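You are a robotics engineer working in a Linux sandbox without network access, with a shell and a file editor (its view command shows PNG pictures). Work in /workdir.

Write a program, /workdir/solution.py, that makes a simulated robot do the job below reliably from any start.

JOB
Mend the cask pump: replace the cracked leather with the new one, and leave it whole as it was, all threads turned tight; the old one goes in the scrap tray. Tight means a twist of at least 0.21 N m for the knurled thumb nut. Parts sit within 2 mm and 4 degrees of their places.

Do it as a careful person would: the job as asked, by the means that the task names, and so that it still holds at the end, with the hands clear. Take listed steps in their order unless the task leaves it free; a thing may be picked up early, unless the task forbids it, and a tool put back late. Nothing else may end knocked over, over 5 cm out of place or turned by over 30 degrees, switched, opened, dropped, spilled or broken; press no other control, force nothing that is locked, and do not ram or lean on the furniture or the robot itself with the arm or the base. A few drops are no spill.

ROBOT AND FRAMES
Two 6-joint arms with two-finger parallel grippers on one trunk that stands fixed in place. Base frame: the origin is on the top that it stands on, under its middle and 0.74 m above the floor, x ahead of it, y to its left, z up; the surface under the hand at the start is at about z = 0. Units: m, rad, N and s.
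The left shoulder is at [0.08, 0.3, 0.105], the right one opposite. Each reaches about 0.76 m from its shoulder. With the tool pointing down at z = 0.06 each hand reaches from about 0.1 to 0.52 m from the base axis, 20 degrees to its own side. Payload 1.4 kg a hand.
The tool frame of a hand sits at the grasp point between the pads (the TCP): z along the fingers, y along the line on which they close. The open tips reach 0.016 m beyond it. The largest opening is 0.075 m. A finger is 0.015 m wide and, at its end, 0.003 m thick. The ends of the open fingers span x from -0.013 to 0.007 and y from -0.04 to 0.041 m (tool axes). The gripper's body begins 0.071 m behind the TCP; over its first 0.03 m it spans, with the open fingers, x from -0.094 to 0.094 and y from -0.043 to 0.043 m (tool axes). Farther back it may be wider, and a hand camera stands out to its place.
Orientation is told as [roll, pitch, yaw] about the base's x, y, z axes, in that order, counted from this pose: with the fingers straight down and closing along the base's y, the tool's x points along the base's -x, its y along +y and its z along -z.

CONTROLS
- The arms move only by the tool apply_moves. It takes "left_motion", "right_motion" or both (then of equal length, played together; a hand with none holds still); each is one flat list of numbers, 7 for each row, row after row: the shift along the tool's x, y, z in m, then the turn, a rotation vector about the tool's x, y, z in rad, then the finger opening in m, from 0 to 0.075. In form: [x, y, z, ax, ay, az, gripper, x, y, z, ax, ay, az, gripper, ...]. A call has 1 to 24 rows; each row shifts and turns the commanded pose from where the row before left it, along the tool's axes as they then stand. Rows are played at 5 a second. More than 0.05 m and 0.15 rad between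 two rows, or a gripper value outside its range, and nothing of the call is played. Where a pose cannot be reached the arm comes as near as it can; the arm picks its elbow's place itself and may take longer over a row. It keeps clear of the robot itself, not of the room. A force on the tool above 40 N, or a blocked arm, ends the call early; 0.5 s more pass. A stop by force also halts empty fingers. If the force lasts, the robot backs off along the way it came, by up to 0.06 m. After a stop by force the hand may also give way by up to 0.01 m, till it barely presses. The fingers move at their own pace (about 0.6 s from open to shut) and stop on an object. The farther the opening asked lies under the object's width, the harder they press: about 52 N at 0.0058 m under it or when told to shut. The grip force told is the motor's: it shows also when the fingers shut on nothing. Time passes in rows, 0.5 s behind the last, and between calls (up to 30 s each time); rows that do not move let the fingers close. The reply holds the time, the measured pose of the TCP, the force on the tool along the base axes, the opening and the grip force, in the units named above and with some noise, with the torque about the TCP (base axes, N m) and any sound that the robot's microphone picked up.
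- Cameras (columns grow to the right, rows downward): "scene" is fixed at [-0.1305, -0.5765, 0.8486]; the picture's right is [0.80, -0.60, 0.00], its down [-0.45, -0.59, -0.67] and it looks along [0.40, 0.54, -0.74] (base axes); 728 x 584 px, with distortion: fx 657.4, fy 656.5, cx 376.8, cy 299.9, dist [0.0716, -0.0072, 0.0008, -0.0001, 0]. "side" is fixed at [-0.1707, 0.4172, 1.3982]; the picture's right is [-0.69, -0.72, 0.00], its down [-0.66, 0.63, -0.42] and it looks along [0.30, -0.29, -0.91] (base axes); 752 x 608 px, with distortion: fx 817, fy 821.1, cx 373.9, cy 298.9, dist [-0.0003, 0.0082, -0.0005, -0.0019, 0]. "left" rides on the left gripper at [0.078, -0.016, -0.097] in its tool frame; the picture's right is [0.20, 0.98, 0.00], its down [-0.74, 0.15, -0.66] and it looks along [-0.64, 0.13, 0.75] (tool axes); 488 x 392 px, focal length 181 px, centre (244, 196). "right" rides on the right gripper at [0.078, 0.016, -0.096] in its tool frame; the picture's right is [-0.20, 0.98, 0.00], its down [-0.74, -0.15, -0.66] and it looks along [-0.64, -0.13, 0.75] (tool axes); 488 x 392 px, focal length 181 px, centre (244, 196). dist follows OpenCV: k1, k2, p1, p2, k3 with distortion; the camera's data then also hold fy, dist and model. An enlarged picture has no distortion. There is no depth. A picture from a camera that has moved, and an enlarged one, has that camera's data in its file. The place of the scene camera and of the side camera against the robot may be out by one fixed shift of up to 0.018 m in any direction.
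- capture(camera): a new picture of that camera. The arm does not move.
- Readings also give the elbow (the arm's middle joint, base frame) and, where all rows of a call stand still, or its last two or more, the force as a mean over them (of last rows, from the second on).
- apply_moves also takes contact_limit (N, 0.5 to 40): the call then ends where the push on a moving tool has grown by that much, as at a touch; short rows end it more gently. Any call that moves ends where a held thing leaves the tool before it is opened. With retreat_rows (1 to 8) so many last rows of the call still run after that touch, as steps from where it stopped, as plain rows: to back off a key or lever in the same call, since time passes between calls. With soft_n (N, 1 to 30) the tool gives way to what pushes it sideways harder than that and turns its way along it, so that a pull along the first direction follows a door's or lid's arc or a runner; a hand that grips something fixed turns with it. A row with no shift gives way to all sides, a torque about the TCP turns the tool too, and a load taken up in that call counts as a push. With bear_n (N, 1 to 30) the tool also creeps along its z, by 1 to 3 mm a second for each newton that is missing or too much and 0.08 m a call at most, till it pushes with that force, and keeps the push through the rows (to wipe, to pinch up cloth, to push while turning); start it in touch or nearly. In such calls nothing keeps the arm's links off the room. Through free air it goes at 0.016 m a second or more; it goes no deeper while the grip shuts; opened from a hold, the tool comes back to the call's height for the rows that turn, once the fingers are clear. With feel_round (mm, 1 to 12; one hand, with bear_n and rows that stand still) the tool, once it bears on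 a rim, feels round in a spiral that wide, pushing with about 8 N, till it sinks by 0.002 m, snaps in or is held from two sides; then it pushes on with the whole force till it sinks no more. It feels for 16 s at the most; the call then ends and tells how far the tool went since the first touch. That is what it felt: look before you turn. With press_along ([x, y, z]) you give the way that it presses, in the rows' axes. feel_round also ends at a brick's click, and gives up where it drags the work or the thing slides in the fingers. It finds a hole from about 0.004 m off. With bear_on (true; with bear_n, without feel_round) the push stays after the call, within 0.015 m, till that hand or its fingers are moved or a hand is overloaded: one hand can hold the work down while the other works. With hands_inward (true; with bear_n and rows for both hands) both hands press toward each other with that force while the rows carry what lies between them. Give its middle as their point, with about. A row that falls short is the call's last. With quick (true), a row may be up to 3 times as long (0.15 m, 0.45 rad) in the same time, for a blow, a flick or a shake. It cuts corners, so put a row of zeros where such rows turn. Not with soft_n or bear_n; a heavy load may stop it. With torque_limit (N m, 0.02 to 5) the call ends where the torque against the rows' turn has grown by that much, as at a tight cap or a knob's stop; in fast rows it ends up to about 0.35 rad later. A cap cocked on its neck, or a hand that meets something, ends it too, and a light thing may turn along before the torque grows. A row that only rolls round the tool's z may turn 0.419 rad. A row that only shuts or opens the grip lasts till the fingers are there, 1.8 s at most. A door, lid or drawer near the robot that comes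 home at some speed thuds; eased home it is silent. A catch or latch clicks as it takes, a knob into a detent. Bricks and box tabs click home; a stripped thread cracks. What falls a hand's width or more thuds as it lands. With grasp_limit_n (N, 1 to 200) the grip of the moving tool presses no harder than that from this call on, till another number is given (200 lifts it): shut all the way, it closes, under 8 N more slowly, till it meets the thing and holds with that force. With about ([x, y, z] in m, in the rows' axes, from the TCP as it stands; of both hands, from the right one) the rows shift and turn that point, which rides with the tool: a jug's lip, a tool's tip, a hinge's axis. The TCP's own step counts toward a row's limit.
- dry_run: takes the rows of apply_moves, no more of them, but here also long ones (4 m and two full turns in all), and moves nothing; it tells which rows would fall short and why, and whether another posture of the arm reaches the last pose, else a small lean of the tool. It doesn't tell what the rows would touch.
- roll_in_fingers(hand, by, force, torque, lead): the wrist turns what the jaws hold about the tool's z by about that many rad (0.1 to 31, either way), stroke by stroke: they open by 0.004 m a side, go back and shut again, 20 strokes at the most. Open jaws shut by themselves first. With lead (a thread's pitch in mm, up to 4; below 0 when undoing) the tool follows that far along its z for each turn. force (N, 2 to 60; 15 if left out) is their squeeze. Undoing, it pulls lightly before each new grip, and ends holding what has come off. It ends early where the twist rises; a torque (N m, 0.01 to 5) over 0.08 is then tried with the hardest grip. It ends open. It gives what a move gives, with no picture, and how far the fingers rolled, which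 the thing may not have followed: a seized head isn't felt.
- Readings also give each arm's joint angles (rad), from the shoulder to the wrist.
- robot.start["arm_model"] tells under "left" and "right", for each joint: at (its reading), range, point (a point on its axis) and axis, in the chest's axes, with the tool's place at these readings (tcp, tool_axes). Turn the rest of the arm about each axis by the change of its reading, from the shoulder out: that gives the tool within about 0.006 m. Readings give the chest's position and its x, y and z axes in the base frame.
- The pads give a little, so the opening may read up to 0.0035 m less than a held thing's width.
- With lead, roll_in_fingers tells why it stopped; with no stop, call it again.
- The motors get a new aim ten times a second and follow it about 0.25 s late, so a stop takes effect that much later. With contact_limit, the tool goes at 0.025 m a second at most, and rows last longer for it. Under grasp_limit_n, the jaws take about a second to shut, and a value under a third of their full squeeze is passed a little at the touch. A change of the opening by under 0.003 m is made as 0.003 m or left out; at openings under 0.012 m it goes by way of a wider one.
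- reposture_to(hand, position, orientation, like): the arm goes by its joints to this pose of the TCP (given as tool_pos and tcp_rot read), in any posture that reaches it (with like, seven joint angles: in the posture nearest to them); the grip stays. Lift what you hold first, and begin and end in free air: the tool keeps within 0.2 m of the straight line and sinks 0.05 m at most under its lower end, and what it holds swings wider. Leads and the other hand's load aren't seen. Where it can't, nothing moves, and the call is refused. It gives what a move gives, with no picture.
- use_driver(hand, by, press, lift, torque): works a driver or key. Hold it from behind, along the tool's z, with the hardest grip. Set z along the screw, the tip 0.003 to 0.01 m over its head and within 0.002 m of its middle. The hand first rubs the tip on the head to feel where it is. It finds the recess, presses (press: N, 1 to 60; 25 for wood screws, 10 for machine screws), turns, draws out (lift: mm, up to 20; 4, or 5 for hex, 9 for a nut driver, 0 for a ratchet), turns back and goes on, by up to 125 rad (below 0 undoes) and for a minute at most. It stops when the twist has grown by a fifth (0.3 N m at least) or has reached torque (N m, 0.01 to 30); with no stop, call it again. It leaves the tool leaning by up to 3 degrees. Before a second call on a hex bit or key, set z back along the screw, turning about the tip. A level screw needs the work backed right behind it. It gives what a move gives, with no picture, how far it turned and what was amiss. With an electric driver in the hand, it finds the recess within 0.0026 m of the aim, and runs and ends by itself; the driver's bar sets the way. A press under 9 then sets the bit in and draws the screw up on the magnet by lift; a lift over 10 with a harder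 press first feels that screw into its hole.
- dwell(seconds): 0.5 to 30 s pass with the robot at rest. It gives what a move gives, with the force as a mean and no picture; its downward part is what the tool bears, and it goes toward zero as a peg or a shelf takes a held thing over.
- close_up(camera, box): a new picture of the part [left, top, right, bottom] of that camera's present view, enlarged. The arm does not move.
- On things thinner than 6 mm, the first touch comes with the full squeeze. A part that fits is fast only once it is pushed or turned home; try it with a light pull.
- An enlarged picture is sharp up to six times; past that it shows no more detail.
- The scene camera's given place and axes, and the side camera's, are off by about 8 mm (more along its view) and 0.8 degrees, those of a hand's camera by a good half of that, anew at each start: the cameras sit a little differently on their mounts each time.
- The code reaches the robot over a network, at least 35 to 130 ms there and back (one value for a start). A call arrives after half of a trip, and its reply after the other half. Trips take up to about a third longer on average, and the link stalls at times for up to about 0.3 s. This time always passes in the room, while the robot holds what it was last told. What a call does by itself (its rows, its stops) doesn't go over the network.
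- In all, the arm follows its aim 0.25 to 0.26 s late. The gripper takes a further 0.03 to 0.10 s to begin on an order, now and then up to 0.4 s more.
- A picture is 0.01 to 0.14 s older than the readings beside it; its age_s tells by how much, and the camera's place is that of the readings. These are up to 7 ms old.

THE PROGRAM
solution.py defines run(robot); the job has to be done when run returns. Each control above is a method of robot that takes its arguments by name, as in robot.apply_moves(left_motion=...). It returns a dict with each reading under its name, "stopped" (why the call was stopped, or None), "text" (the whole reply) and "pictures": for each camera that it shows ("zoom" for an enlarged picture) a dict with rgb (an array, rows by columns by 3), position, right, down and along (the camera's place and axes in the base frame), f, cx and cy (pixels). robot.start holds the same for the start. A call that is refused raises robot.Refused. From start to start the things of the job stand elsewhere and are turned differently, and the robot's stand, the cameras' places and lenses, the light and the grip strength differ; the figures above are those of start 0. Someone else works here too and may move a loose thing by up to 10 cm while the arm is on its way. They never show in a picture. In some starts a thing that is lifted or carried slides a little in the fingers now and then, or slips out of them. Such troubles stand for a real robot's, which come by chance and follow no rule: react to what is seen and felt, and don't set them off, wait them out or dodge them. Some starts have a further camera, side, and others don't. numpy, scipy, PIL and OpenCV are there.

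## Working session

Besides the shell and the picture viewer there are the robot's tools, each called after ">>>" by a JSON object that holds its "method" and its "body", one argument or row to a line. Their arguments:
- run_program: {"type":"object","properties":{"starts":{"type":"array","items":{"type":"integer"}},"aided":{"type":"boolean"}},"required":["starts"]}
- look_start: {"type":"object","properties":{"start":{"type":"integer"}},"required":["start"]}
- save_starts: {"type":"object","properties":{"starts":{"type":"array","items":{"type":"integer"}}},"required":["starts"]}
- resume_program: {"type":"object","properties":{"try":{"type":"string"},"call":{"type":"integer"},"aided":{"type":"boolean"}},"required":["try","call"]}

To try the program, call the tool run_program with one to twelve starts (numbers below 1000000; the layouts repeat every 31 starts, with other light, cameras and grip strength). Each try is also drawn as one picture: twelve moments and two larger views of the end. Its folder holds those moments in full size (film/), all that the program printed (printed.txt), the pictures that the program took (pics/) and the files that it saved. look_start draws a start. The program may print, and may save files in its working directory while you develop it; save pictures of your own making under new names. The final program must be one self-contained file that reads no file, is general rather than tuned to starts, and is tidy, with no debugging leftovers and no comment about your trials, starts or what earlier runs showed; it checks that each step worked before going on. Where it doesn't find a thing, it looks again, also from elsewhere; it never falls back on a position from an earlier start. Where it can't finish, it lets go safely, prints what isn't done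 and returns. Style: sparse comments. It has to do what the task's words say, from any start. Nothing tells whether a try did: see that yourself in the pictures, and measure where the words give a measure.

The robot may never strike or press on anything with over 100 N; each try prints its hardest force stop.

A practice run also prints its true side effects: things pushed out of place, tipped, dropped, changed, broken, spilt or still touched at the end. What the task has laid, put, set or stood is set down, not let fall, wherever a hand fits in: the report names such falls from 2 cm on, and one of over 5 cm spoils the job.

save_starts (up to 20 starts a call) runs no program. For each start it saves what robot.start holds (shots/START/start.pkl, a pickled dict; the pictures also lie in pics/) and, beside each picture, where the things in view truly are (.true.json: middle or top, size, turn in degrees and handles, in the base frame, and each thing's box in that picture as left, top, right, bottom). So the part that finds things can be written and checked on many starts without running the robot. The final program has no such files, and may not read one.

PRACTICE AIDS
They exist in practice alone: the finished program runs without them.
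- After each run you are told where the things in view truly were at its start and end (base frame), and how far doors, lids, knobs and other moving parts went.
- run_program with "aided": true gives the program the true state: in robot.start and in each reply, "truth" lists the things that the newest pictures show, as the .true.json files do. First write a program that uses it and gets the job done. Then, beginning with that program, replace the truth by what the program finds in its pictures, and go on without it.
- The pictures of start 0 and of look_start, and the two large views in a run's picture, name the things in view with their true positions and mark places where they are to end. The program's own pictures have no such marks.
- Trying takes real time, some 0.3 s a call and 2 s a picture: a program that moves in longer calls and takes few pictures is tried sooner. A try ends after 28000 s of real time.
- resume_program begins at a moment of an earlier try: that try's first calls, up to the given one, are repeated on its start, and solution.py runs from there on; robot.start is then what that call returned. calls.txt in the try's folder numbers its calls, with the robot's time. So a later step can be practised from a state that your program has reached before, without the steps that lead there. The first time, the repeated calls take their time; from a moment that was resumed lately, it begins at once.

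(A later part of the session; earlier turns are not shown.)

```bash
cd /workdir && cat src/i_job.py
```

```text
# ---------------------------------------------------------------- the nuts

PITCH, THREAD = 1.25 * MM, 7.5 * MM
LEAD = PITCH / (2 * np.pi)
TIGHT = 0.42


class Thread:
    """A nut and its stud. The nut is turned in strokes, with the hand leaning away from the barrel."""

    def __init__(self, job, nut, stud):
        self.job, self.nut, self.stud = job, nut, stud
        self.turned, self.heights, self.idle = 0.0, [0.0], []
        self.arm = self.tilt = self.low = self.high = None

    def plan(self):
        """Chooses the arm, its tilt and the azimuths between which it swings."""
        nut, step, options = self.nut, 5 * DEG, []
        azimuths = heading(-self.stud[:3, 3]) + np.arange(-20, 21) * step
        for arm, tilt in product(self.job.arms, np.array([45, 41, 37]) * DEG):
            eases = [self.job.ease_at(arm, nut, nut.grasp(azimuth, tilt), self.stud) for azimuth in azimuths]
            options += [((last - first) * np.cbrt(min(eases[first:last + 1])), arm, tilt, azimuths[first], azimuths[last])
                        for last in range(len(azimuths)) for first in range(last - 3)]
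        worth, self.arm, self.tilt, self.low, self.high = max(options, key=SCORE)
        if worth <= 0:
            raise Trouble("no hand can turn a nut")
        nut.errand = any_way_round(self.stud), [self.arm], [self.tilt]
        log("strokes", self.arm.name, round(self.tilt / DEG), round(self.low / DEG), round(self.high / DEG), round(worth, 1))

    def on_stud(self):
        return self.nut.over_pump() and norm(gap(self.stud, self.nut.pose())[:2]) < 0.004

    def height(self):
        """How far the nut is above its seat, by the newest pictures and the turns since."""
        return float(np.median(self.heights[-7:])) + LEAD * self.turned

    def axis(self):
        return raised(self.stud, min(self.height(), THREAD))

    def sight(self):
        nut = self.nut
        nut.T = raised(self.stud, nut.T[2, 3] - NUT_Z)
        if self.job.look(self.arm, {nut: spread(0.0003, 0.0003, 0.001, [0.01] * 3)}, nut.surround(0.035)):
            self.heights.append(nut.T[2, 3] - NUT_Z - LEAD * self.turned)
            return True
        return False

    def grip(self, azimuth):
        """Takes the nut anew, from wherever the hand is."""
        job, arm, nut = self.job, self.arm, self.nut
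        grasp, nut.width = nut.grasp(azimuth, self.tilt), nut.holds[0][0]
        if nut.hand:
            job.let_go(arm, nut.opening())
            nut.T = self.axis()
            swing = np.linspace(azimuth + wrap(heading(arm.tool()[:3, 2]) - azimuth), azimuth, 13)
            arm.follow([arm.solve(raised(nut.T, 0.003) @ nut.grasp(a, self.tilt)) for a in swing])
        else:
            job.rest(arm.partner)
            arm.grip, nut.T = nut.opening(), self.axis()
            job.travel(arm, nut.T @ grasp @ nut.approach)
            job.look(arm)
            arm.move(nut.T @ grasp @ nut.approach, rest=0)
            arm.move(nut.T @ grasp @ shift(z=-0.005), 0.006)
        if not (self.sight() or self.sight()):
            raise Lost(nut, "isn't seen on its stud")
        nut.T = self.axis()
        job.grip(arm, nut, nut.T @ grasp)

    def turn(self, angle, rise=0.0, **options):
        """Turns the held nut; gives the clockwise twist that it then takes."""
        arm, nut, start = self.arm, self.nut, self.nut.pose()
        start[:3, 3] = self.axis()[:3, 3]
        parts = np.linspace(0, 1, int(abs(angle) / (7 * DEG)) + 4)[1:]
        done = arm.follow([arm.solve(moved(start, np.r_[UP * rise * t, UP * angle * t]) @ inv(nut.T)) for t in parts], 0, **options)
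        self.turned += gap(start, nut.pose())[5]
        twist = (arm.torque + np.cross(arm.tool()[:3, 3] - start[:3, 3], arm.force))[2] if done else np.inf
        log("turn", round(angle / DEG), round(self.turned / DEG), "twist", round(twist, 2), gap(self.stud, nut.pose())[:3] * 1000, arm.force, "h", round(self.height() * 1000, 2), round((self.heights[-1] + LEAD * self.turned) * 1000, 2))
        return twist

    def comes_off(self):
        arm, height = self.arm, self.axis()[2, 3]
        arm.move(raised(arm.tool(), height + 0.008 - self.nut.pose()[2, 3]), 0.003)
        rise = self.nut.pose()[2, 3] - height
        log("pull", round(rise * 1000, 1), arm.force)
        if rise < 0.0045:
            arm.move(raised(arm.tool(), -rise), rest=0)
        return rise >= 0.0045

    def strokes(self):
        return range(int(2 * THREAD / LEAD / (self.high - self.low)))

    def unscrew(self):
        self.heights = [self.nut.pose()[2, 3] - NUT_Z - LEAD * self.turned]
        for _ in self.strokes():
            self.grip(self.low)
            self.turn(self.high - self.low, 0.002)
            if self.height() > THREAD - 0.6 * MM and self.comes_off():
                self.job.lift(self.nut)
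                return
        raise Trouble("a nut doesn't come off")

    def set_on(self):
        job, arm, nut = self.job, self.arm, self.nut
        job.fetch(nut)
        top = raised(self.stud, STUD_TOP - NUT_Z) @ spin(self.high - heading(inv(nut.T)[:3, 2]))
        job.hover(nut, top)
        for _ in range(6):
            arm.move(raised(top, 0.004) @ inv(nut.T), 0.003)
            job.look(arm, {nut: nut.play(0.001)}, nut.surround(0.025) - UP * 0.015)
            arm.settle(raised(top, 0.002) @ inv(nut.T), 0.0005, point=nut.T)
            if job.lower(nut, raised(top, NUT_Z + THREAD - STUD_TOP), 0.0025):
                self.turned, self.heights = 0.0, [THREAD]
                return
        raise Trouble("a nut doesn't go over its stud")

    def run_down(self):
        """Sets the nut on and turns it until it nearly touches the flange."""
        self.plan()
        if self.on_stud():
            self.heights = [self.nut.T[2, 3] - NUT_Z - LEAD * self.turned]
            self.grip(self.high)
        else:
            self.set_on()
        binds = 0
        for _ in self.strokes():
            twist = self.turn(self.low - self.high, -0.001, push=2.0 * (self.height() > THREAD - 1.5 * PITCH), torque_limit=0.5)
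            self.idle.append(twist)
            binds = binds + 1 if twist > TIGHT else 0
            if self.height() < (1.5 if binds else 0.6) * MM:
                self.leave()
                return
            if binds > 1:
                self.unscrew()
                raise Trouble("a nut binds on its thread")
            self.grip(self.high)
        raise Trouble("a nut doesn't run down its stud")

    def tighten(self):
        """Gives the nut a quarter turn or so in small steps; tells whether it got tight."""
        goal, enough = self.turned - 70 * DEG, TIGHT + np.clip(np.median(self.idle), 0, 0.15)
        for _ in range(4):
            self.grip(self.high)
            for _ in range(30):
                if self.turn(-7 * DEG) > enough:
                    self.leave()
                    return True
                if wrap(heading(self.arm.tool()[:3, 2]) - self.low) < 4 * DEG:
                    break
            if self.turned < goal:
                break
        self.leave()
        return False

    def leave(self):
        self.job.let_go(self.arm, self.nut.opening())
        self.nut.T = self.axis()
        self.job.withdraw(self.arm, self.nut)


# ---------------------------------------------------------------- the job

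class Job(Handler):
    def __init__(self, robot):
        super().__init__(robot)
        self.robot = robot
        self.threads = [Thread(self, nut, stud) for nut, stud in zip(self.nuts, STUDS)]
        self.barrel.errand = self.barrel.homes[:1], self.arms, self.barrel.tilts
        self.old.errand = [], self.arms, self.old.tilts
        self.new.errand = any_way_round(self.new.homes[0]), self.arms, self.new.tilts

    def set_aside(self, thing):
        for _ in range(5):
            if thing.parked and thing.upright():
                return
            self.shunt(thing)
        raise Trouble(f"the {thing.name} doesn't come to stand on the table")

    def take_off_nuts(self):
        for thread in self.threads:
            if thread.on_stud():
                thread.plan()
                thread.unscrew()
                self.park(thread.nut)
            with suppress(OutOfReach):  # there is more room once the barrel is off
                self.set_aside(thread.nut)

    def take_off_barrel(self):
        for thing in (*filter(Thing.over_pump, self.nuts), self.barrel):
            self.set_aside(thing)
        self.old.T = self.old.homes[0]
        for nut in self.nuts:
            self.set_aside(nut)

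    def in_tray(self):
        return (np.abs(apply(inv(self.tray.T) @ self.old.T, self.old.points)) < (0.056, 0.071, 0.034)).all()

    def scrap_old(self):
        old, tray = self.old, self.tray
        if not self.in_tray():
            old.errand = any_way_round(raised(tray.T, TRAY_FLOOR)), self.arms, old.tilts
            self.fetch(old)
            place = self.best_place(old.hand, old, inv(old.T), any_way_round(raised(tray.T, 0.04)))[1]
            self.hover(old, place)
            if not self.look(old.hand, {tray: tray.resting(0.008, 0.05)}):
                self.find(tray)
            self.put(old, any_way_round(raised(tray.T, TRAY_FLOOR)))
        if not self.in_tray():
            raise Trouble("the cracked leather isn't in the tray")

    def seat_new(self):
        new, seat = self.new, self.new.homes[0]
        if not new.sits(seat):
            self.fetch(new)
            self.put(new, any_way_round(seat))
        if not new.sits(seat):
            raise Trouble("the new leather doesn't lie flat in its seat")

    def refit_barrel(self):
        barrel, place = self.barrel, self.barrel.homes[0]
        if barrel.sits(place):
            return
        self.set_aside(barrel)
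        self.find(self.new)
        self.seat_new()
        self.stand_back()
        self.fetch(barrel)
        arm = barrel.hand
        self.hover(barrel, place)
        watcher = self.face(UP * STUD_TOP, 0.26, [arm.partner])
        above = raised(place, STUD_TOP - FLANGE_Z + 0.004)
        for _ in range(5):
            for _ in range(5):
                if watcher:
                    self.look(watcher, {barrel: spread([0.0015] * 3, [0.025] * 3)}, box(UP * 0.09, 0.05, 0.08, 0.08))
                miss = gap(above, barrel.pose())
                log("above", miss * 1000, arm.force)
                if norm(miss * [1, 1, 0.3, 0.03, 0.03, STUD_Y]) < 0.0009:
                    break
                if norm(miss[:3]) > 0.003:
                    arm.move(above @ inv(barrel.T), 0.003)
                arm.settle(above @ inv(barrel.T), 0.0006, point=barrel.T)
            if self.lower(barrel, raised(above, -0.009), 0.003) and self.lower(barrel, place, 0.003):
                self.leave(barrel, place)
                break
            arm.move(above @ inv(barrel.T), 0.003)
        if not barrel.sits(place):
            raise Trouble("the barrel doesn't go down over the studs")

    def put_on_nuts(self):
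        for thread in self.threads:
            if not (thread.on_stud() and thread.idle and thread.height() < 1.5 * MM):
                thread.run_down()

    def tighten_nuts(self):
        """In turn, because one nut alone would tip the barrel."""
        running = 0
        for thread in self.threads * 10:
            running = running + 1 if thread.tighten() else 0
            if running == 4:
                return
        raise Trouble("the nuts don't get tight")

    def free_hands(self, lost=None):
        for arm in self.arms:
            thing = arm.held
            if thing and thing is not lost and not any(t.nut is thing and t.on_stud() and thing.pose()[2, 3] < STUD_TOP - 0.003
                                                       for t in self.threads):
                self.park(thing)
            elif thing or (lost and lost.T is not None and norm(gap(arm.tool(), lost.pose())[:3]) < lost.size):
                self.let_go(arm, (thing or lost).opening())
                self.withdraw(arm, thing or lost)

    def persist(self, step):
        """Does a step; after a mishap it frees the hands, finds what was lost and tries again."""
        mishap = None
        for _ in range(8):
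            try:
                if mishap:
                    lost = mishap.thing if isinstance(mishap, Lost) else None
                    self.free_hands(lost)
                    if lost and lost.T is not None:
                        self.find(lost)
                return step()
            except Trouble as trouble:
                print(f"Held up: {trouble}.")
                log_trouble(trouble)
                mishap = trouble
        raise mishap

    def steps(self):
        return [lambda: (self.look_round(), self.survey()), self.take_off_nuts, self.take_off_barrel, self.scrap_old, self.seat_new, self.refit_barrel,
                self.put_on_nuts, self.tighten_nuts, self.stand_back]
```

```bash
cd /workdir && cat src/g_find.py src/h_hand.py
```

```text
# ---------------------------------------------------------------- finding things

GRID = 0.004
WORKPLACE = np.array([0.35, 0.0, 0.0])
LEAFLET_YAWS, LEAFLET_XS, LEAFLET_YS = np.arange(-42, 43, 6) * DEG, np.arange(0.1, 0.9, 0.01), np.linspace(0.79, -0.79, 159)


def spots(picture, camera, thing, middle, reach, before=None):
    """Points near `middle` where the picture has patches like the thing's, the likeliest first.
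    With an earlier picture, only patches count that have changed since."""
    steps = np.arange(-reach, reach, GRID)
    grid = np.stack(np.meshgrid(middle[0] + steps, middle[1] + steps, 0.0), -1)[:, :, 0]

    def from_above(picture, height):
        uv = picture.project(apply(inv(camera), grid + UP * height * MM))
        tints, shown = sample(picture.tints, np.clip(uv, -9, 9999)), picture.shows(uv)
        light = np.median(tints[shown], axis=0) - TINTS[0] if shown.any() else 0
        return tints - light, shown

    score = 0
    for look, height, radius in thing.marks:
        tints, shown = from_above(picture, height)
        own, table = (np.exp(-np.square(tints - TINTS[k]).sum(-1) / 0.06) for k in (LOOKS.index(look), 0))
        patch = shown * np.maximum(own - table, 0) / (own + table + 0.05)
        if before:
            patch *= np.clip(np.linalg.norm(tints - from_above(before, height)[0], axis=-1) / 0.08 - 0.5, 0, 1)
        score += sum(s * cv2.GaussianBlur(patch, (0, 0), k * radius * MM / GRID) for s, k in ((1, 0.55), (-1, 1.3)))
    peaks = (score == maximum_filter(score, 7)) & (score > 0.03)
    return (grid[peaks] + UP * thing.marks[0][1] * MM)[np.argsort(-score[peaks])]


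def leaflet_votes(picture, camera, scene):
    """How well the leaflet's figures show, for each turn about the base and each place in cm after that turn."""
    pairs = []
    for corners in FIGURES:
        for a, b in zip(np.array(corners), np.roll(corners, -1, 0)):
            out = 1.2 * (b - a)[::-1] * [1, -1] / norm(b - a)
            pairs += [(p + out, p - out) for p in np.linspace(a, b, int(norm(b - a) / 2) + 2)[1:-1]]
    column, row = np.round(pairs).astype(int).T[..., None]
    coarse = np.stack(np.meshgrid(*(np.arange(2, size, 4) for size in picture.size)), -1)
    clear = np.isinf(cast(scene, picture.rays(coarse.reshape(-1, 2)))[0]).reshape(coarse.shape[:2])
    blue = np.log(cv2.GaussianBlur(picture.smooth[..., 2], (0, 0), 1.2) + 14)
    blue[cv2.resize(np.uint8(clear), blue.shape[::-1]) == 0] = np.nan
    y, up = np.meshgrid(np.linspace(1, -1, 201), np.linspace(1, 0, 31))
    strip, slide, scores = np.stack([-0.098 + 0.149 * up, y, 0.257 * up], -1), np.arange(len(LEAFLET_YS)), []
    for yaw, x in product(LEAFLET_YAWS, LEAFLET_XS):
        uv = picture.project(apply(inv(camera) @ spin(yaw) @ shift(x), strip))
        outer, inner = np.where(picture.shows(uv), sample(blue, np.clip(uv, -9, 9999)), np.nan)[row, column + slide]
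        votes = np.clip((outer - inner) / 0.25, -1, 1)
        scores.append(np.nansum(votes, 0) / np.sqrt(len(votes) * (np.isfinite(votes).sum(0) + 1)))
    scores = np.maximum(scores, 0).reshape(len(LEAFLET_YAWS), len(LEAFLET_XS), -1) ** 2
    return 0.3 * scores + 0.7 * maximum_filter(scores, (1, 5, 3))


class Finder(World):
    votes = 0.0

    def scene(self, camera, but):
        parts = [(thing.shape(), thing.pose()) for thing in self.known(but)] + self.arms[0].parts() + self.arms[1].parts()
        return [(solids, inv(camera) @ T) for solids, T in parts]

    def floor(self, point, but):
        below = [(thing.solids, shift(-point[0], -point[1], -0.1) @ thing.T)
                 for thing in self.known(but) if thing in (self.base, self.tray)]
        return max(0.1 - cast(below, -UP[None])[0][0], 0.0)

    def guesses(self, thing, eye, spot):
        """The ways in which a thing may lie so that it is seen from `eye` at a spot."""
        for (angle, side), level in product(thing.rests, (0, BOARD_TOP, SEAT_Z)):
            lying = pose(rot([0, angle * DEG, 0])) @ spin(-side * DEG) @ shift(*-thing.middle(np.eye(4)))
            height = -apply(lying, thing.points)[:, 2].min()
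            point = eye + (spot - eye) * (eye[2] - level - height) / (eye[2] - spot[2])
            floor = self.floor(point, thing)
            if abs(floor - level) < 0.012:
                yaws = 1 if angle % 180 == 0 and isinstance(thing, (Nut, Leather)) else thing.yaws
                yield [shift(*point[:2], floor + height) @ spin(2 * np.pi * k / yaws) @ lying for k in range(yaws)]

    def match(self, picture, camera, thing, groups, sigma, loose, tip=0.005):
        """How well the best of these guesses fits, and its pose."""
        others, best = self.scene(camera, thing), (0.0, None)

        def fitted(T, sigma, turn):
            fit = Fit(picture, lambda x: [(thing.solids, inv(camera) @ T @ nudge(x)), *others],
                      thing.resting(sigma, turn, loose, tip, T))
            framed = picture.shows(picture.project(apply(fit.scene[0][1], thing.points))).mean()
            whole = len(Outline(picture, fit.scene[:1], 1).uv) / max(framed, 0.1)
            return fit.quality(least=max((len(fit.hits) + whole) / 2.1, 20)), T @ nudge(fit.x)

        for group in groups:
            if best[0] < 0.93:
                rough = sorted((fitted(T, sigma, 2.5 / thing.yaws) for T in group), key=SCORE, reverse=True)
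                best = max(best, rough[0], *(fitted(T, sigma / 2, 0.08) for _, T in rough[:2]), key=SCORE)
        log_match(picture, camera, thing, best)
        return best

    def spot(self, eye, thing, middle, reach):
        """Searches one camera's view for a thing; gives how well it fits, and its pose or None."""
        picture = eye.picture(box(middle * [1, 1, 0] + UP * thing.size / 3, reach, reach, thing.size / 3))
        camera = eye.camera()
        points = spots(picture, camera, thing, middle, reach, thing in self.nuts and eye.before)[:40]
        best = (thing.proof, None)
        if not len(points):
            return best
        rays = apply(inv(camera), points)
        far = np.linalg.norm(rays, axis=1)
        met, look = cast(self.scene(camera, thing), rays / far[:, None])
        free = (met > far - 0.12) & ~np.isin(look, PALE + [LOOKS.index(name) for name in ("hole", "hand", "brass")])
        for point in points[free][:5]:
            picture = eye.picture(box(point, 0.6 * thing.size + 0.04))
            groups = self.guesses(thing, eye.camera()[:3, 3], point)
            found = self.match(picture, eye.camera(), thing, groups, 0.003 + thing.size / 9, 0.001 + thing.size / 100, 0.008)
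            best = max(best, found, key=SCORE)
            if best[0] > thing.proof + 0.17:
                break
        return best

    def eyes(self, point):
        """Sets of cameras, one after another, each ready to look at a point."""
        yield self.cameras
        for arm in self.nearest_arms(point):
            poses = sorted(self.sights(arm, point * [1, 1, 0], 0.4, 0.04, (5, 20, 35)), key=lambda T: T[0, 3])
            for T in poses[:1] + poses[1:][-1:]:
                self.rest(arm.partner)
                self.travel(arm, T)
                yield [arm, *self.cameras]

    def candidates(self, thing, middle, reaches):
        for eyes in self.eyes(middle):
            for reach in reaches:
                T = max((self.spot(eye, thing, middle, reach) for eye in eyes), key=SCORE)[1]
                if T is not None:
                    yield T
        raise Lost(thing, "can't be found")

    def nearest_arms(self, point):
        return sorted(self.arms, key=lambda arm: norm(arm.foot() - point))

    def face(self, point, reach, arms=None):
        """Brings a hand's camera close to a point; gives that arm."""
        for arm in arms or self.nearest_arms(point):
            poses = [] if arm.held else self.sights(arm, point, reach, 0.035)
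            if poses:
                if not arms:
                    self.rest(arm.partner)
                arm.grip = OPEN
                self.travel(arm, poses[0])
                return arm
        return None

    def at_home(self, thing, last):
        """Looks whether a thing that was last over the pump is on its place there, perhaps askew."""
        homes = [T for T in thing.homes if norm(T[:2, 3] - last[:2]) < 0.04 and last[2] > SEAT_Z - 0.01]
        if not homes:
            return False
        thing.T, thing.missing = homes[-1], False
        arm = self.face(thing.T[:3, 3], 0.14 + thing.size)
        if not arm:
            return False
        self.look(arm)
        for sigma, loose, tip in ((0.002, 0.002, 0.03), (0.008, 0.004, 0.15)):
            quality, T = self.match(arm.picture(thing.surround(0.03)), arm.camera(), thing, [homes], sigma, loose, tip)
            if quality > 0.7:
                thing.T = T
                return self.look(arm, {thing: thing.resting(0.002, 0.02, 0.002, 0.02)}, thing.surround(0.04))
        return False

    def find(self, thing):
        """Finds a thing anew, beginning where it was last, and makes sure of it from close by."""
        last = thing.T[:3, 3]
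        if self.at_home(thing, last):
            return
        thing.missing = True
        self.stand_back()
        for T in self.candidates(thing, last, (0.17, 0.45)):
            point = thing.middle(T)
            thing.T, thing.missing = thing.settled(T, self.floor(point, thing)), False
            arm = self.face(point, 0.17 + thing.size)
            if not arm:
                return
            groups = [[thing.T], *self.guesses(thing, point + UP, point)]
            quality, T = self.match(arm.picture(thing.surround(0.03)), arm.camera(), thing, groups, 0.008, 0.002)
            if quality > thing.proof:
                thing.T = thing.settled(T, self.floor(thing.middle(T), thing))
                return
            thing.missing = True

    def note_leaflet(self, eyes):
        """Adds these cameras' votes for the leaflet's pose; tells whether it is sure."""
        for eye in eyes:
            self.votes += leaflet_votes(eye.picture(), inv(self.mast.T) @ eye.camera(), self.scene(eye.camera(), self.leaflet))
        yaw, x, y = np.unravel_index(self.votes.argmax(), self.votes.shape)
        if self.votes.max() > 0.25:
            self.leaflet.T = self.mast.T @ spin(LEAFLET_YAWS[yaw]) @ shift(LEAFLET_XS[x], LEAFLET_YS[y])
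            log_leaflet(self)
        return self.votes.max() > 0.7

    def draw_back(self, arm):
        """Up and back from the start, after a swing toward the middle if that leaves more room."""
        def way(swing):
            aside = arm.joints() + [swing, 0, 0, 0, 0, 0]
            path = [*np.linspace(arm.joints(), aside, 5), *np.linspace(aside, np.r_[aside[0], REST[1:]], 16)]
            return min(self.room(arm, joints, enough=0.012) for joints in path[6:]) - 0.1 * swing, path

        arm.follow(max(map(way, (0, 0.08, 0.16, 0.24)), key=SCORE)[1])

    def find_pump(self):
        """Looks before and after drawing the arms back, and makes the pump's frame the common one."""
        parts = [(self.base, np.eye(4)), (self.barrel, self.barrel.homes[0]), *zip(self.nuts, STUDS)]
        whole = [Solid(apply(T, solid.points) / MM, LOOKS[solid.look], solid.traced) for thing, T in parts for solid in thing.solids]
        pump = Thing("pump", whole, marks=[("green", 45, 35), ("board", 24, 70), ("brass", 130, 28)], proof=0.45)
        seen = {eye: self.spot(eye, pump, WORKPLACE, 0.4) for eye in self.cameras}
        pump.T = max(seen.values(), key=SCORE)[1]
        self.things.append(pump)
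        self.note_leaflet(self.cameras + self.arms)
        for arm in self.arms:
            self.draw_back(arm)
        self.note_leaflet(self.cameras + self.arms)
        seen = {eye: max(seen[eye], self.spot(eye, pump, WORKPLACE, 0.4), key=SCORE) for eye in self.cameras}
        pump.T = max(seen.values(), key=SCORE)[1]
        if pump.T is None:
            pump.T = next(self.candidates(pump, WORKPLACE, (0.4,)))
        self.things.remove(pump)
        for eye in self.cameras + self.arms:
            T = seen.get(eye, (0, None))[1]
            T = pump.T if T is None or norm(gap(T, pump.T)) > 0.15 else T
            eye.origin = inv(shift(*T[:2 if eye in self.arms else 3, 3]) @ spin(heading(T[:3, 0])))
        for thing in self.known():
            thing.T = self.arms[0].origin @ thing.T
        for thing, T in parts:
            thing.T = T

    def find_leaflet(self):
        """The drawn-back hands are above its top, so they may swing round to look for it."""
        sure = self.note_leaflet([])
        for arm, turn in product(self.arms, (-0.4, -0.8, REST[0])):
            if not sure:
                arm.follow(np.linspace(arm.joints(), np.r_[turn, REST[1:3], 1.45, REST[4:]], 6), rest=2)
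                sure = self.note_leaflet([arm, *self.cameras])

    def calibrate(self, arm):
        """Learns an arm's error from pictures of the pump, the first of them from afar."""
        for reach, room in ((0.36, 0.07), (0.24, 0.035)):
            for T in self.sights(arm, UP * SEAT_Z, reach, room)[:8:2]:
                self.travel(arm, T)
                if self.look(arm, {self.barrel: self.barrel.resting(0.0005, 0.005)}):
                    break
            else:
                raise Trouble(f"the {arm.name} hand's camera doesn't find the pump")
        self.rest(arm)

    def look_round(self):
        for arm in self.arms:
            arm.take_command()
            arm.find_mount()
        self.find_pump()
        self.find_leaflet()
        for arm in self.arms:
            arm.find_mount()

    def survey(self):
        self.stand_back()
        for arm in self.arms:
            self.calibrate(arm)
        for eye in self.cameras:
            eye.before = eye.picture(box(np.zeros(3), 0.35, 0.45, 0))
        for thing in (self.tray, self.new):
            thing.T = thing.settled(next(self.candidates(thing, np.zeros(3), (0.4,))))


# ---------------------------------------------------------------- taking and placing

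ANY_TILT = np.array([15, 0, 30, 40, 45, -15, -30, -35]) * DEG


def any_way_round(T):
    return [T @ spin(angle) for angle in AROUND]


class Handler(Finder):
    def grip(self, arm, thing, T):
        arm.move(T)
        arm.settle(T, tries=4)
        least = (0.8 if thing.upright() else 0.45) * thing.width - 0.002
        arm.set_grip(least - 0.005, grasp_limit_n=thing.squeeze)
        if not least < arm.width < thing.width + 0.004:
            log("width", arm.width)
            raise Lost(thing, "isn't between the fingers")
        thing.give(arm)

    def let_go(self, arm, opening):
        arm.bear(0.0)
        if arm.held:
            arm.held.give(None)
        arm.set_grip(opening, grasp_limit_n=200)
        if arm.rows_played > 150:
            arm.take_command()

    def withdraw(self, arm, thing):
        arm.move(raised(arm.tool(), 0.003), rest=0)
        arm.move(arm.tool() @ thing.approach, 0.008)

    def check_place(self, arm, thing, sigma, margin):
        """Looks at a thing that should stand within about sigma of where it is thought to be."""
        loose, tip = (0.0015, 0.04) if thing.over_pump() else (0.0003, 0.005)
        doubt = thing.resting(sigma, 0.03 if thing.upright() else 0.15, loose, tip)
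        if not any(self.look(arm, {thing: doubt}, thing.surround(margin * scale)) for scale in (1, 0.7)):
            raise Lost(thing, "isn't where it should be")

    def pick(self, arm, thing, grasp):
        self.rest(arm.partner)
        thing.width = thing.span(grasp, thing.T)
        arm.grip, tool = thing.opening(), thing.T @ grasp
        azimuth = heading(np.cross(tool[:3, 1], UP))
        tilt = -np.arctan2(tool[2, 0], -tool[2, 2])

        def check(sigma, margin):
            self.check_place(arm, thing, sigma, margin)
            turn = 0 if abs(thing.T[2, 2]) > 0.9 else gap(tool, thing.T @ grasp)[5]
            fresh = thing.grasp(azimuth + turn, tilt, thing.T)
            if fresh is None or self.room(arm, arm.solve(thing.T @ fresh), ignore=thing) < -0.004:
                raise Lost(thing, "has moved")
            return thing.T @ fresh

        lookout = raised(tool @ thing.approach, 0.4 * thing.size)
        self.travel(arm, lookout if self.ease(arm, [lookout]) > 0 else tool @ thing.approach)
        self.travel(arm, check(0.008, 0.05) @ thing.approach)
        arm.move(check(0.003, 0.035) @ shift(z=-0.005), 0.006)
        self.grip(arm, thing, check(0.0015, 0.03))

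    def lift(self, thing):
        arm = thing.hand
        goal = raised(arm.tool(), thing.clearance)
        arm.bear(thing.weight)
        arm.move(goal, 0.003)
        self.check_hold(thing)
        if gap(arm.tool(), goal)[2] > 0.4 * thing.clearance and arm.settle(goal, 0.003) > 0.4 * thing.clearance:
            arm.move(raised(goal, -thing.clearance), 0.003)
            raise Lost(thing, "sticks")

    def check_hold(self, thing):
        if thing.hand.width < thing.hand.grip + 0.002:
            thing.hand.lose()

    def ease_at(self, arm, thing, grasp, place):
        T = place @ grasp
        return self.ease(arm, [T, raised(T, thing.clearance), T @ thing.approach], thing.span(grasp, place) + SPARE, thing)

    def best_place(self, arm, thing, grasp, places):
        best = (-1.0, None)
        for place in places:
            best = max(best, (self.ease_at(arm, thing, grasp, place), place), key=SCORE)
            if best[0] > 0.95:
                break
        return best

    def takes(self, thing, T, arms, tilts):
        """The arms and grasps with which a thing can be taken from T, the easiest first."""
        azimuths = AROUND + (heading(T[:3, 2]) if abs(T[2, 2]) < 0.99 else 0)
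        grasps = [thing.grasp(azimuth, tilt, T) for tilt in tilts for azimuth in azimuths]
        options = []
        for grasp, arm in product([grasp for grasp in grasps if grasp is not None], arms):
            comfort = 1 - 0.1 * norm((arm.solve(T @ grasp) - REST)[4:])
            options.append((self.ease_at(arm, thing, grasp, T) * comfort * self.whim(), arm, grasp))
        return sorted((option for option in options if option[0] > 0), key=SCORE, reverse=True)

    def carry(self, thing, T, places, arms, tilts):
        """The easiest way to bring an upright thing from T to one of the places: its ease, arm and grasp."""
        best = (0.0, None, None)
        for ease, arm, grasp in self.takes(thing, T, arms, tilts)[:16]:
            if ease > 1.05 * best[0]:
                best = max(best, (ease * self.best_place(arm, thing, grasp, places)[0], arm, grasp), key=SCORE)
        return best

    def take(self, thing, places, arms, tilts):
        ease, arm, grasp = self.carry(thing, thing.T, places, arms, tilts) if thing.upright() else (0, None, None)
        if arm:
            log("take", thing.name, arm.name, round(ease, 2), round(heading(grasp[:3, 2]) / DEG), round(180 - lean(grasp) / DEG))
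            self.pick(arm, thing, grasp)
            self.lift(thing)
        return ease > 0

    def shunt(self, thing):
        """Takes a thing however it lies and sets it down in a better way."""
        if not thing.upright():
            return self.turn_up(thing)
        places = self.free_places(thing)
        if not any(self.take(thing, places, self.arms, tilts) for tilts in (thing.tilts, ANY_TILT)):
            raise OutOfReach(thing, "lies where no hand can take it")
        return self.park(thing)

    def fetch(self, thing):
        """Takes a thing up for its errand."""
        for _ in range(6):
            if self.take(thing, *thing.errand):
                return
            self.shunt(thing)
        raise Trouble(f"no hand can bring the {thing.name} to its place")

    def turning_places(self, arm, thing):
        """Free places on the table along whose x axis the hand can lean far both ways, with their ease."""
        options = []
        for point, across in product(self.free_points(thing, 0), (-80, -70, 70, 80)):
            if norm(point - arm.foot()) < 0.36:
                place = shift(*point) @ spin(heading(point - arm.foot()) + across * DEG)
                poses = [place @ aimed(UP * height, 0, tilt * DEG) for tilt in (45, -35) for height in (0.025, 0.05)]
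                options.append((self.ease(arm, poses + [T @ thing.approach for T in poses[::2]], OPEN, thing, 0.02), place))
        options.sort(key=lambda option: 0.5 * norm(option[1][:3, 3] - thing.middle()) - option[0])
        return [option for option in options[:3] if option[0] > 0]

    def turn_up(self, thing):
        """Sets a fallen thing down so that it leans less, or at least so that the next grip can bring that about."""
        sites = [option for arm in self.arms for option in self.turning_places(arm, thing)]
        best = (-np.inf, None, None, None)
        for (ease, arm, grasp), tilt in product(self.takes(thing, thing.T, self.arms, ANY_TILT), range(-55, 60, 5)):
            turned = thing.touching(aimed(np.zeros(3), 0, tilt * DEG) @ inv(grasp))
            rest, askew = lean(thing.settled(turned)), abs(grasp[2, 1])
            fall = abs(lean(turned) - rest)
            worth = -rest - fall - 0.5 * askew * (1 - askew)
            if fall > (3 if askew > 0.2 else 17 if rest > DEG else 90) * DEG:
                continue
            for (room, site), half in product(sites, (0, np.pi)):
                if worth + 0.4 * min(ease, room) > best[0]:
                    place = site @ spin(half - heading(turned[:3, 2] + [0.01, 0, 0])) @ turned
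                    least = min(ease, room, self.ease_at(arm, thing, grasp, place))
                    if least > 0:
                        best = max(best, (worth + 0.4 * least, arm, grasp, place), key=SCORE)
        _, arm, grasp, place = best
        if arm is None:
            raise OutOfReach(thing, "lies where no hand can take it")
        log("turn up", thing.name, arm.name, round(lean(thing.T) / DEG), round(lean(place) / DEG), round(180 - lean(thing.T @ grasp) / DEG), round(grasp[2, 1], 1), place[:3, 3] * 1000)
        self.pick(arm, thing, grasp)
        self.lift(thing)
        self.put(thing, [thing.touching(place @ grasp @ thing.T)])

    def hover(self, thing, place):
        """Brings a held thing over its place and finds how it sits in the fingers."""
        arm = thing.hand
        for _ in range(3):
            self.travel(arm, raised(place, thing.clearance) @ inv(thing.T))
            self.check_hold(thing)
            if not self.look(arm, {thing: thing.play(0.002)}, thing.surround(0.035)):
                self.look(arm, {thing: thing.play(thing.size / 20)}, thing.surround(0.025))
            if norm(gap(raised(place, thing.clearance), thing.pose())[:3]) < 0.005:
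                break

    def lower(self, thing, place, slack=0.0012):
        """Lowers a held thing into its place, feeling round where a rim holds it up; tells whether it got there."""
        arm, T = thing.hand, raised(place, -0.002) @ inv(thing.T)
        arm.move(T, 0.002)
        for radius in (0.0012, 0.0024):
            log("lowered", thing.name, gap(place, thing.pose()) * 1000, arm.force)
            if thing.pose()[2, 3] > place[2, 3] + slack:
                arm.follow([arm.solve(shift(radius * np.cos(a), radius * np.sin(a), -0.002) @ T) for a in AROUND[::2]] + [arm.solve(T)])
        return thing.pose()[2, 3] < place[2, 3] + slack

    def leave(self, thing, place):
        """Lets go of a thing that has been set down, and sees how it stands."""
        arm = thing.hand
        self.let_go(arm, thing.opening())
        thing.T = thing.settled(shift(*gap(place, thing.T)[:2]) @ place, apply(place, thing.points)[:, 2].min())
        self.withdraw(arm, thing)
        self.check_place(arm, thing, 0.0025, 0.03)

    def put(self, thing, places):
        arm = thing.hand
        place = self.best_place(arm, thing, inv(thing.T), places)[1]
        if place is None:
            raise Trouble(f"the {thing.name} can't be brought to its place")
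        self.hover(thing, place)
        arm.move(raised(place, 0.008) @ inv(thing.T), 0.005)
        self.look(arm, {thing: thing.play(0.001)}, thing.surround(0.03))
        on_pump = place[2, 3] > SEAT_Z - MM
        if on_pump:
            arm.settle(raised(place, 0.006) @ inv(thing.T), 0.0006)
        self.lower(thing, place, 0.0012 if on_pump else 0.01)
        self.leave(thing, place)

    def foot_near(self, point):
        return self.nearest_arms(point)[0].foot()

    def free_points(self, thing, berth):
        """Points of the table that have room for a thing and give the arms' ways a berth, the nearest first."""
        ends = [(arm.foot(), np.zeros(3)) for arm in self.arms]
        ends += [(self.foot_near(t.T[:3, 3]), t.T[:3, 3]) for t in (self.tray, self.new) if t.hand is None]
        ways, here = np.vstack([np.linspace(a, b, 20) for a, b in ends]), thing.pose()[:3, 3]
        points = apply(self.mast.T, list(product(np.arange(0.16, 0.53, 0.025), np.arange(-0.4, 0.41, 0.025), [0])))
        beyond_pump = np.maximum(points @ self.mast.T[:3, 0] + 0.04, 0)
        for point in points[np.argsort(cdist([here], points)[0] + beyond_pump)]:
            ball = np.r_[point + UP * 0.01, thing.size / 3 + 0.05][None]
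            if (norm(point - self.foot_near(point)) > 0.22 and cdist([point], ways).min() >= berth
                    and all(distance(ball, t.solids, t.pose(), 0.1) > 0.03 * (t is self.leaflet) for t in self.known(thing))):
                yield point

    def free_places(self, thing):
        held = heading(inv(thing.T)[:3, 2]) if thing.hand else 0
        return [shift(*point) @ spin(heading(point - self.foot_near(point)) - held + turn * DEG)
                for point in self.free_points(thing, 0.13 * (thing is self.barrel)) for turn in (0, -30, 30)]

    def park(self, thing):
        """Sets a held thing down where it is easy to take for its errand."""
        best = (0.0, None)
        for place in self.free_places(thing):
            ease = self.ease_at(thing.hand, thing, inv(thing.T), place)
            if ease > best[0] + 0.1:
                handy = self.takes(thing, place, *thing.errand[1:])
                best = max(best, (ease * (0.1 + 0.3 * sum(map(SCORE, handy[:3]))), place), key=SCORE)
            if best[0] > 0.85:
                break
        self.put(thing, best[1:] if best[0] else [])
        thing.parked = True
```

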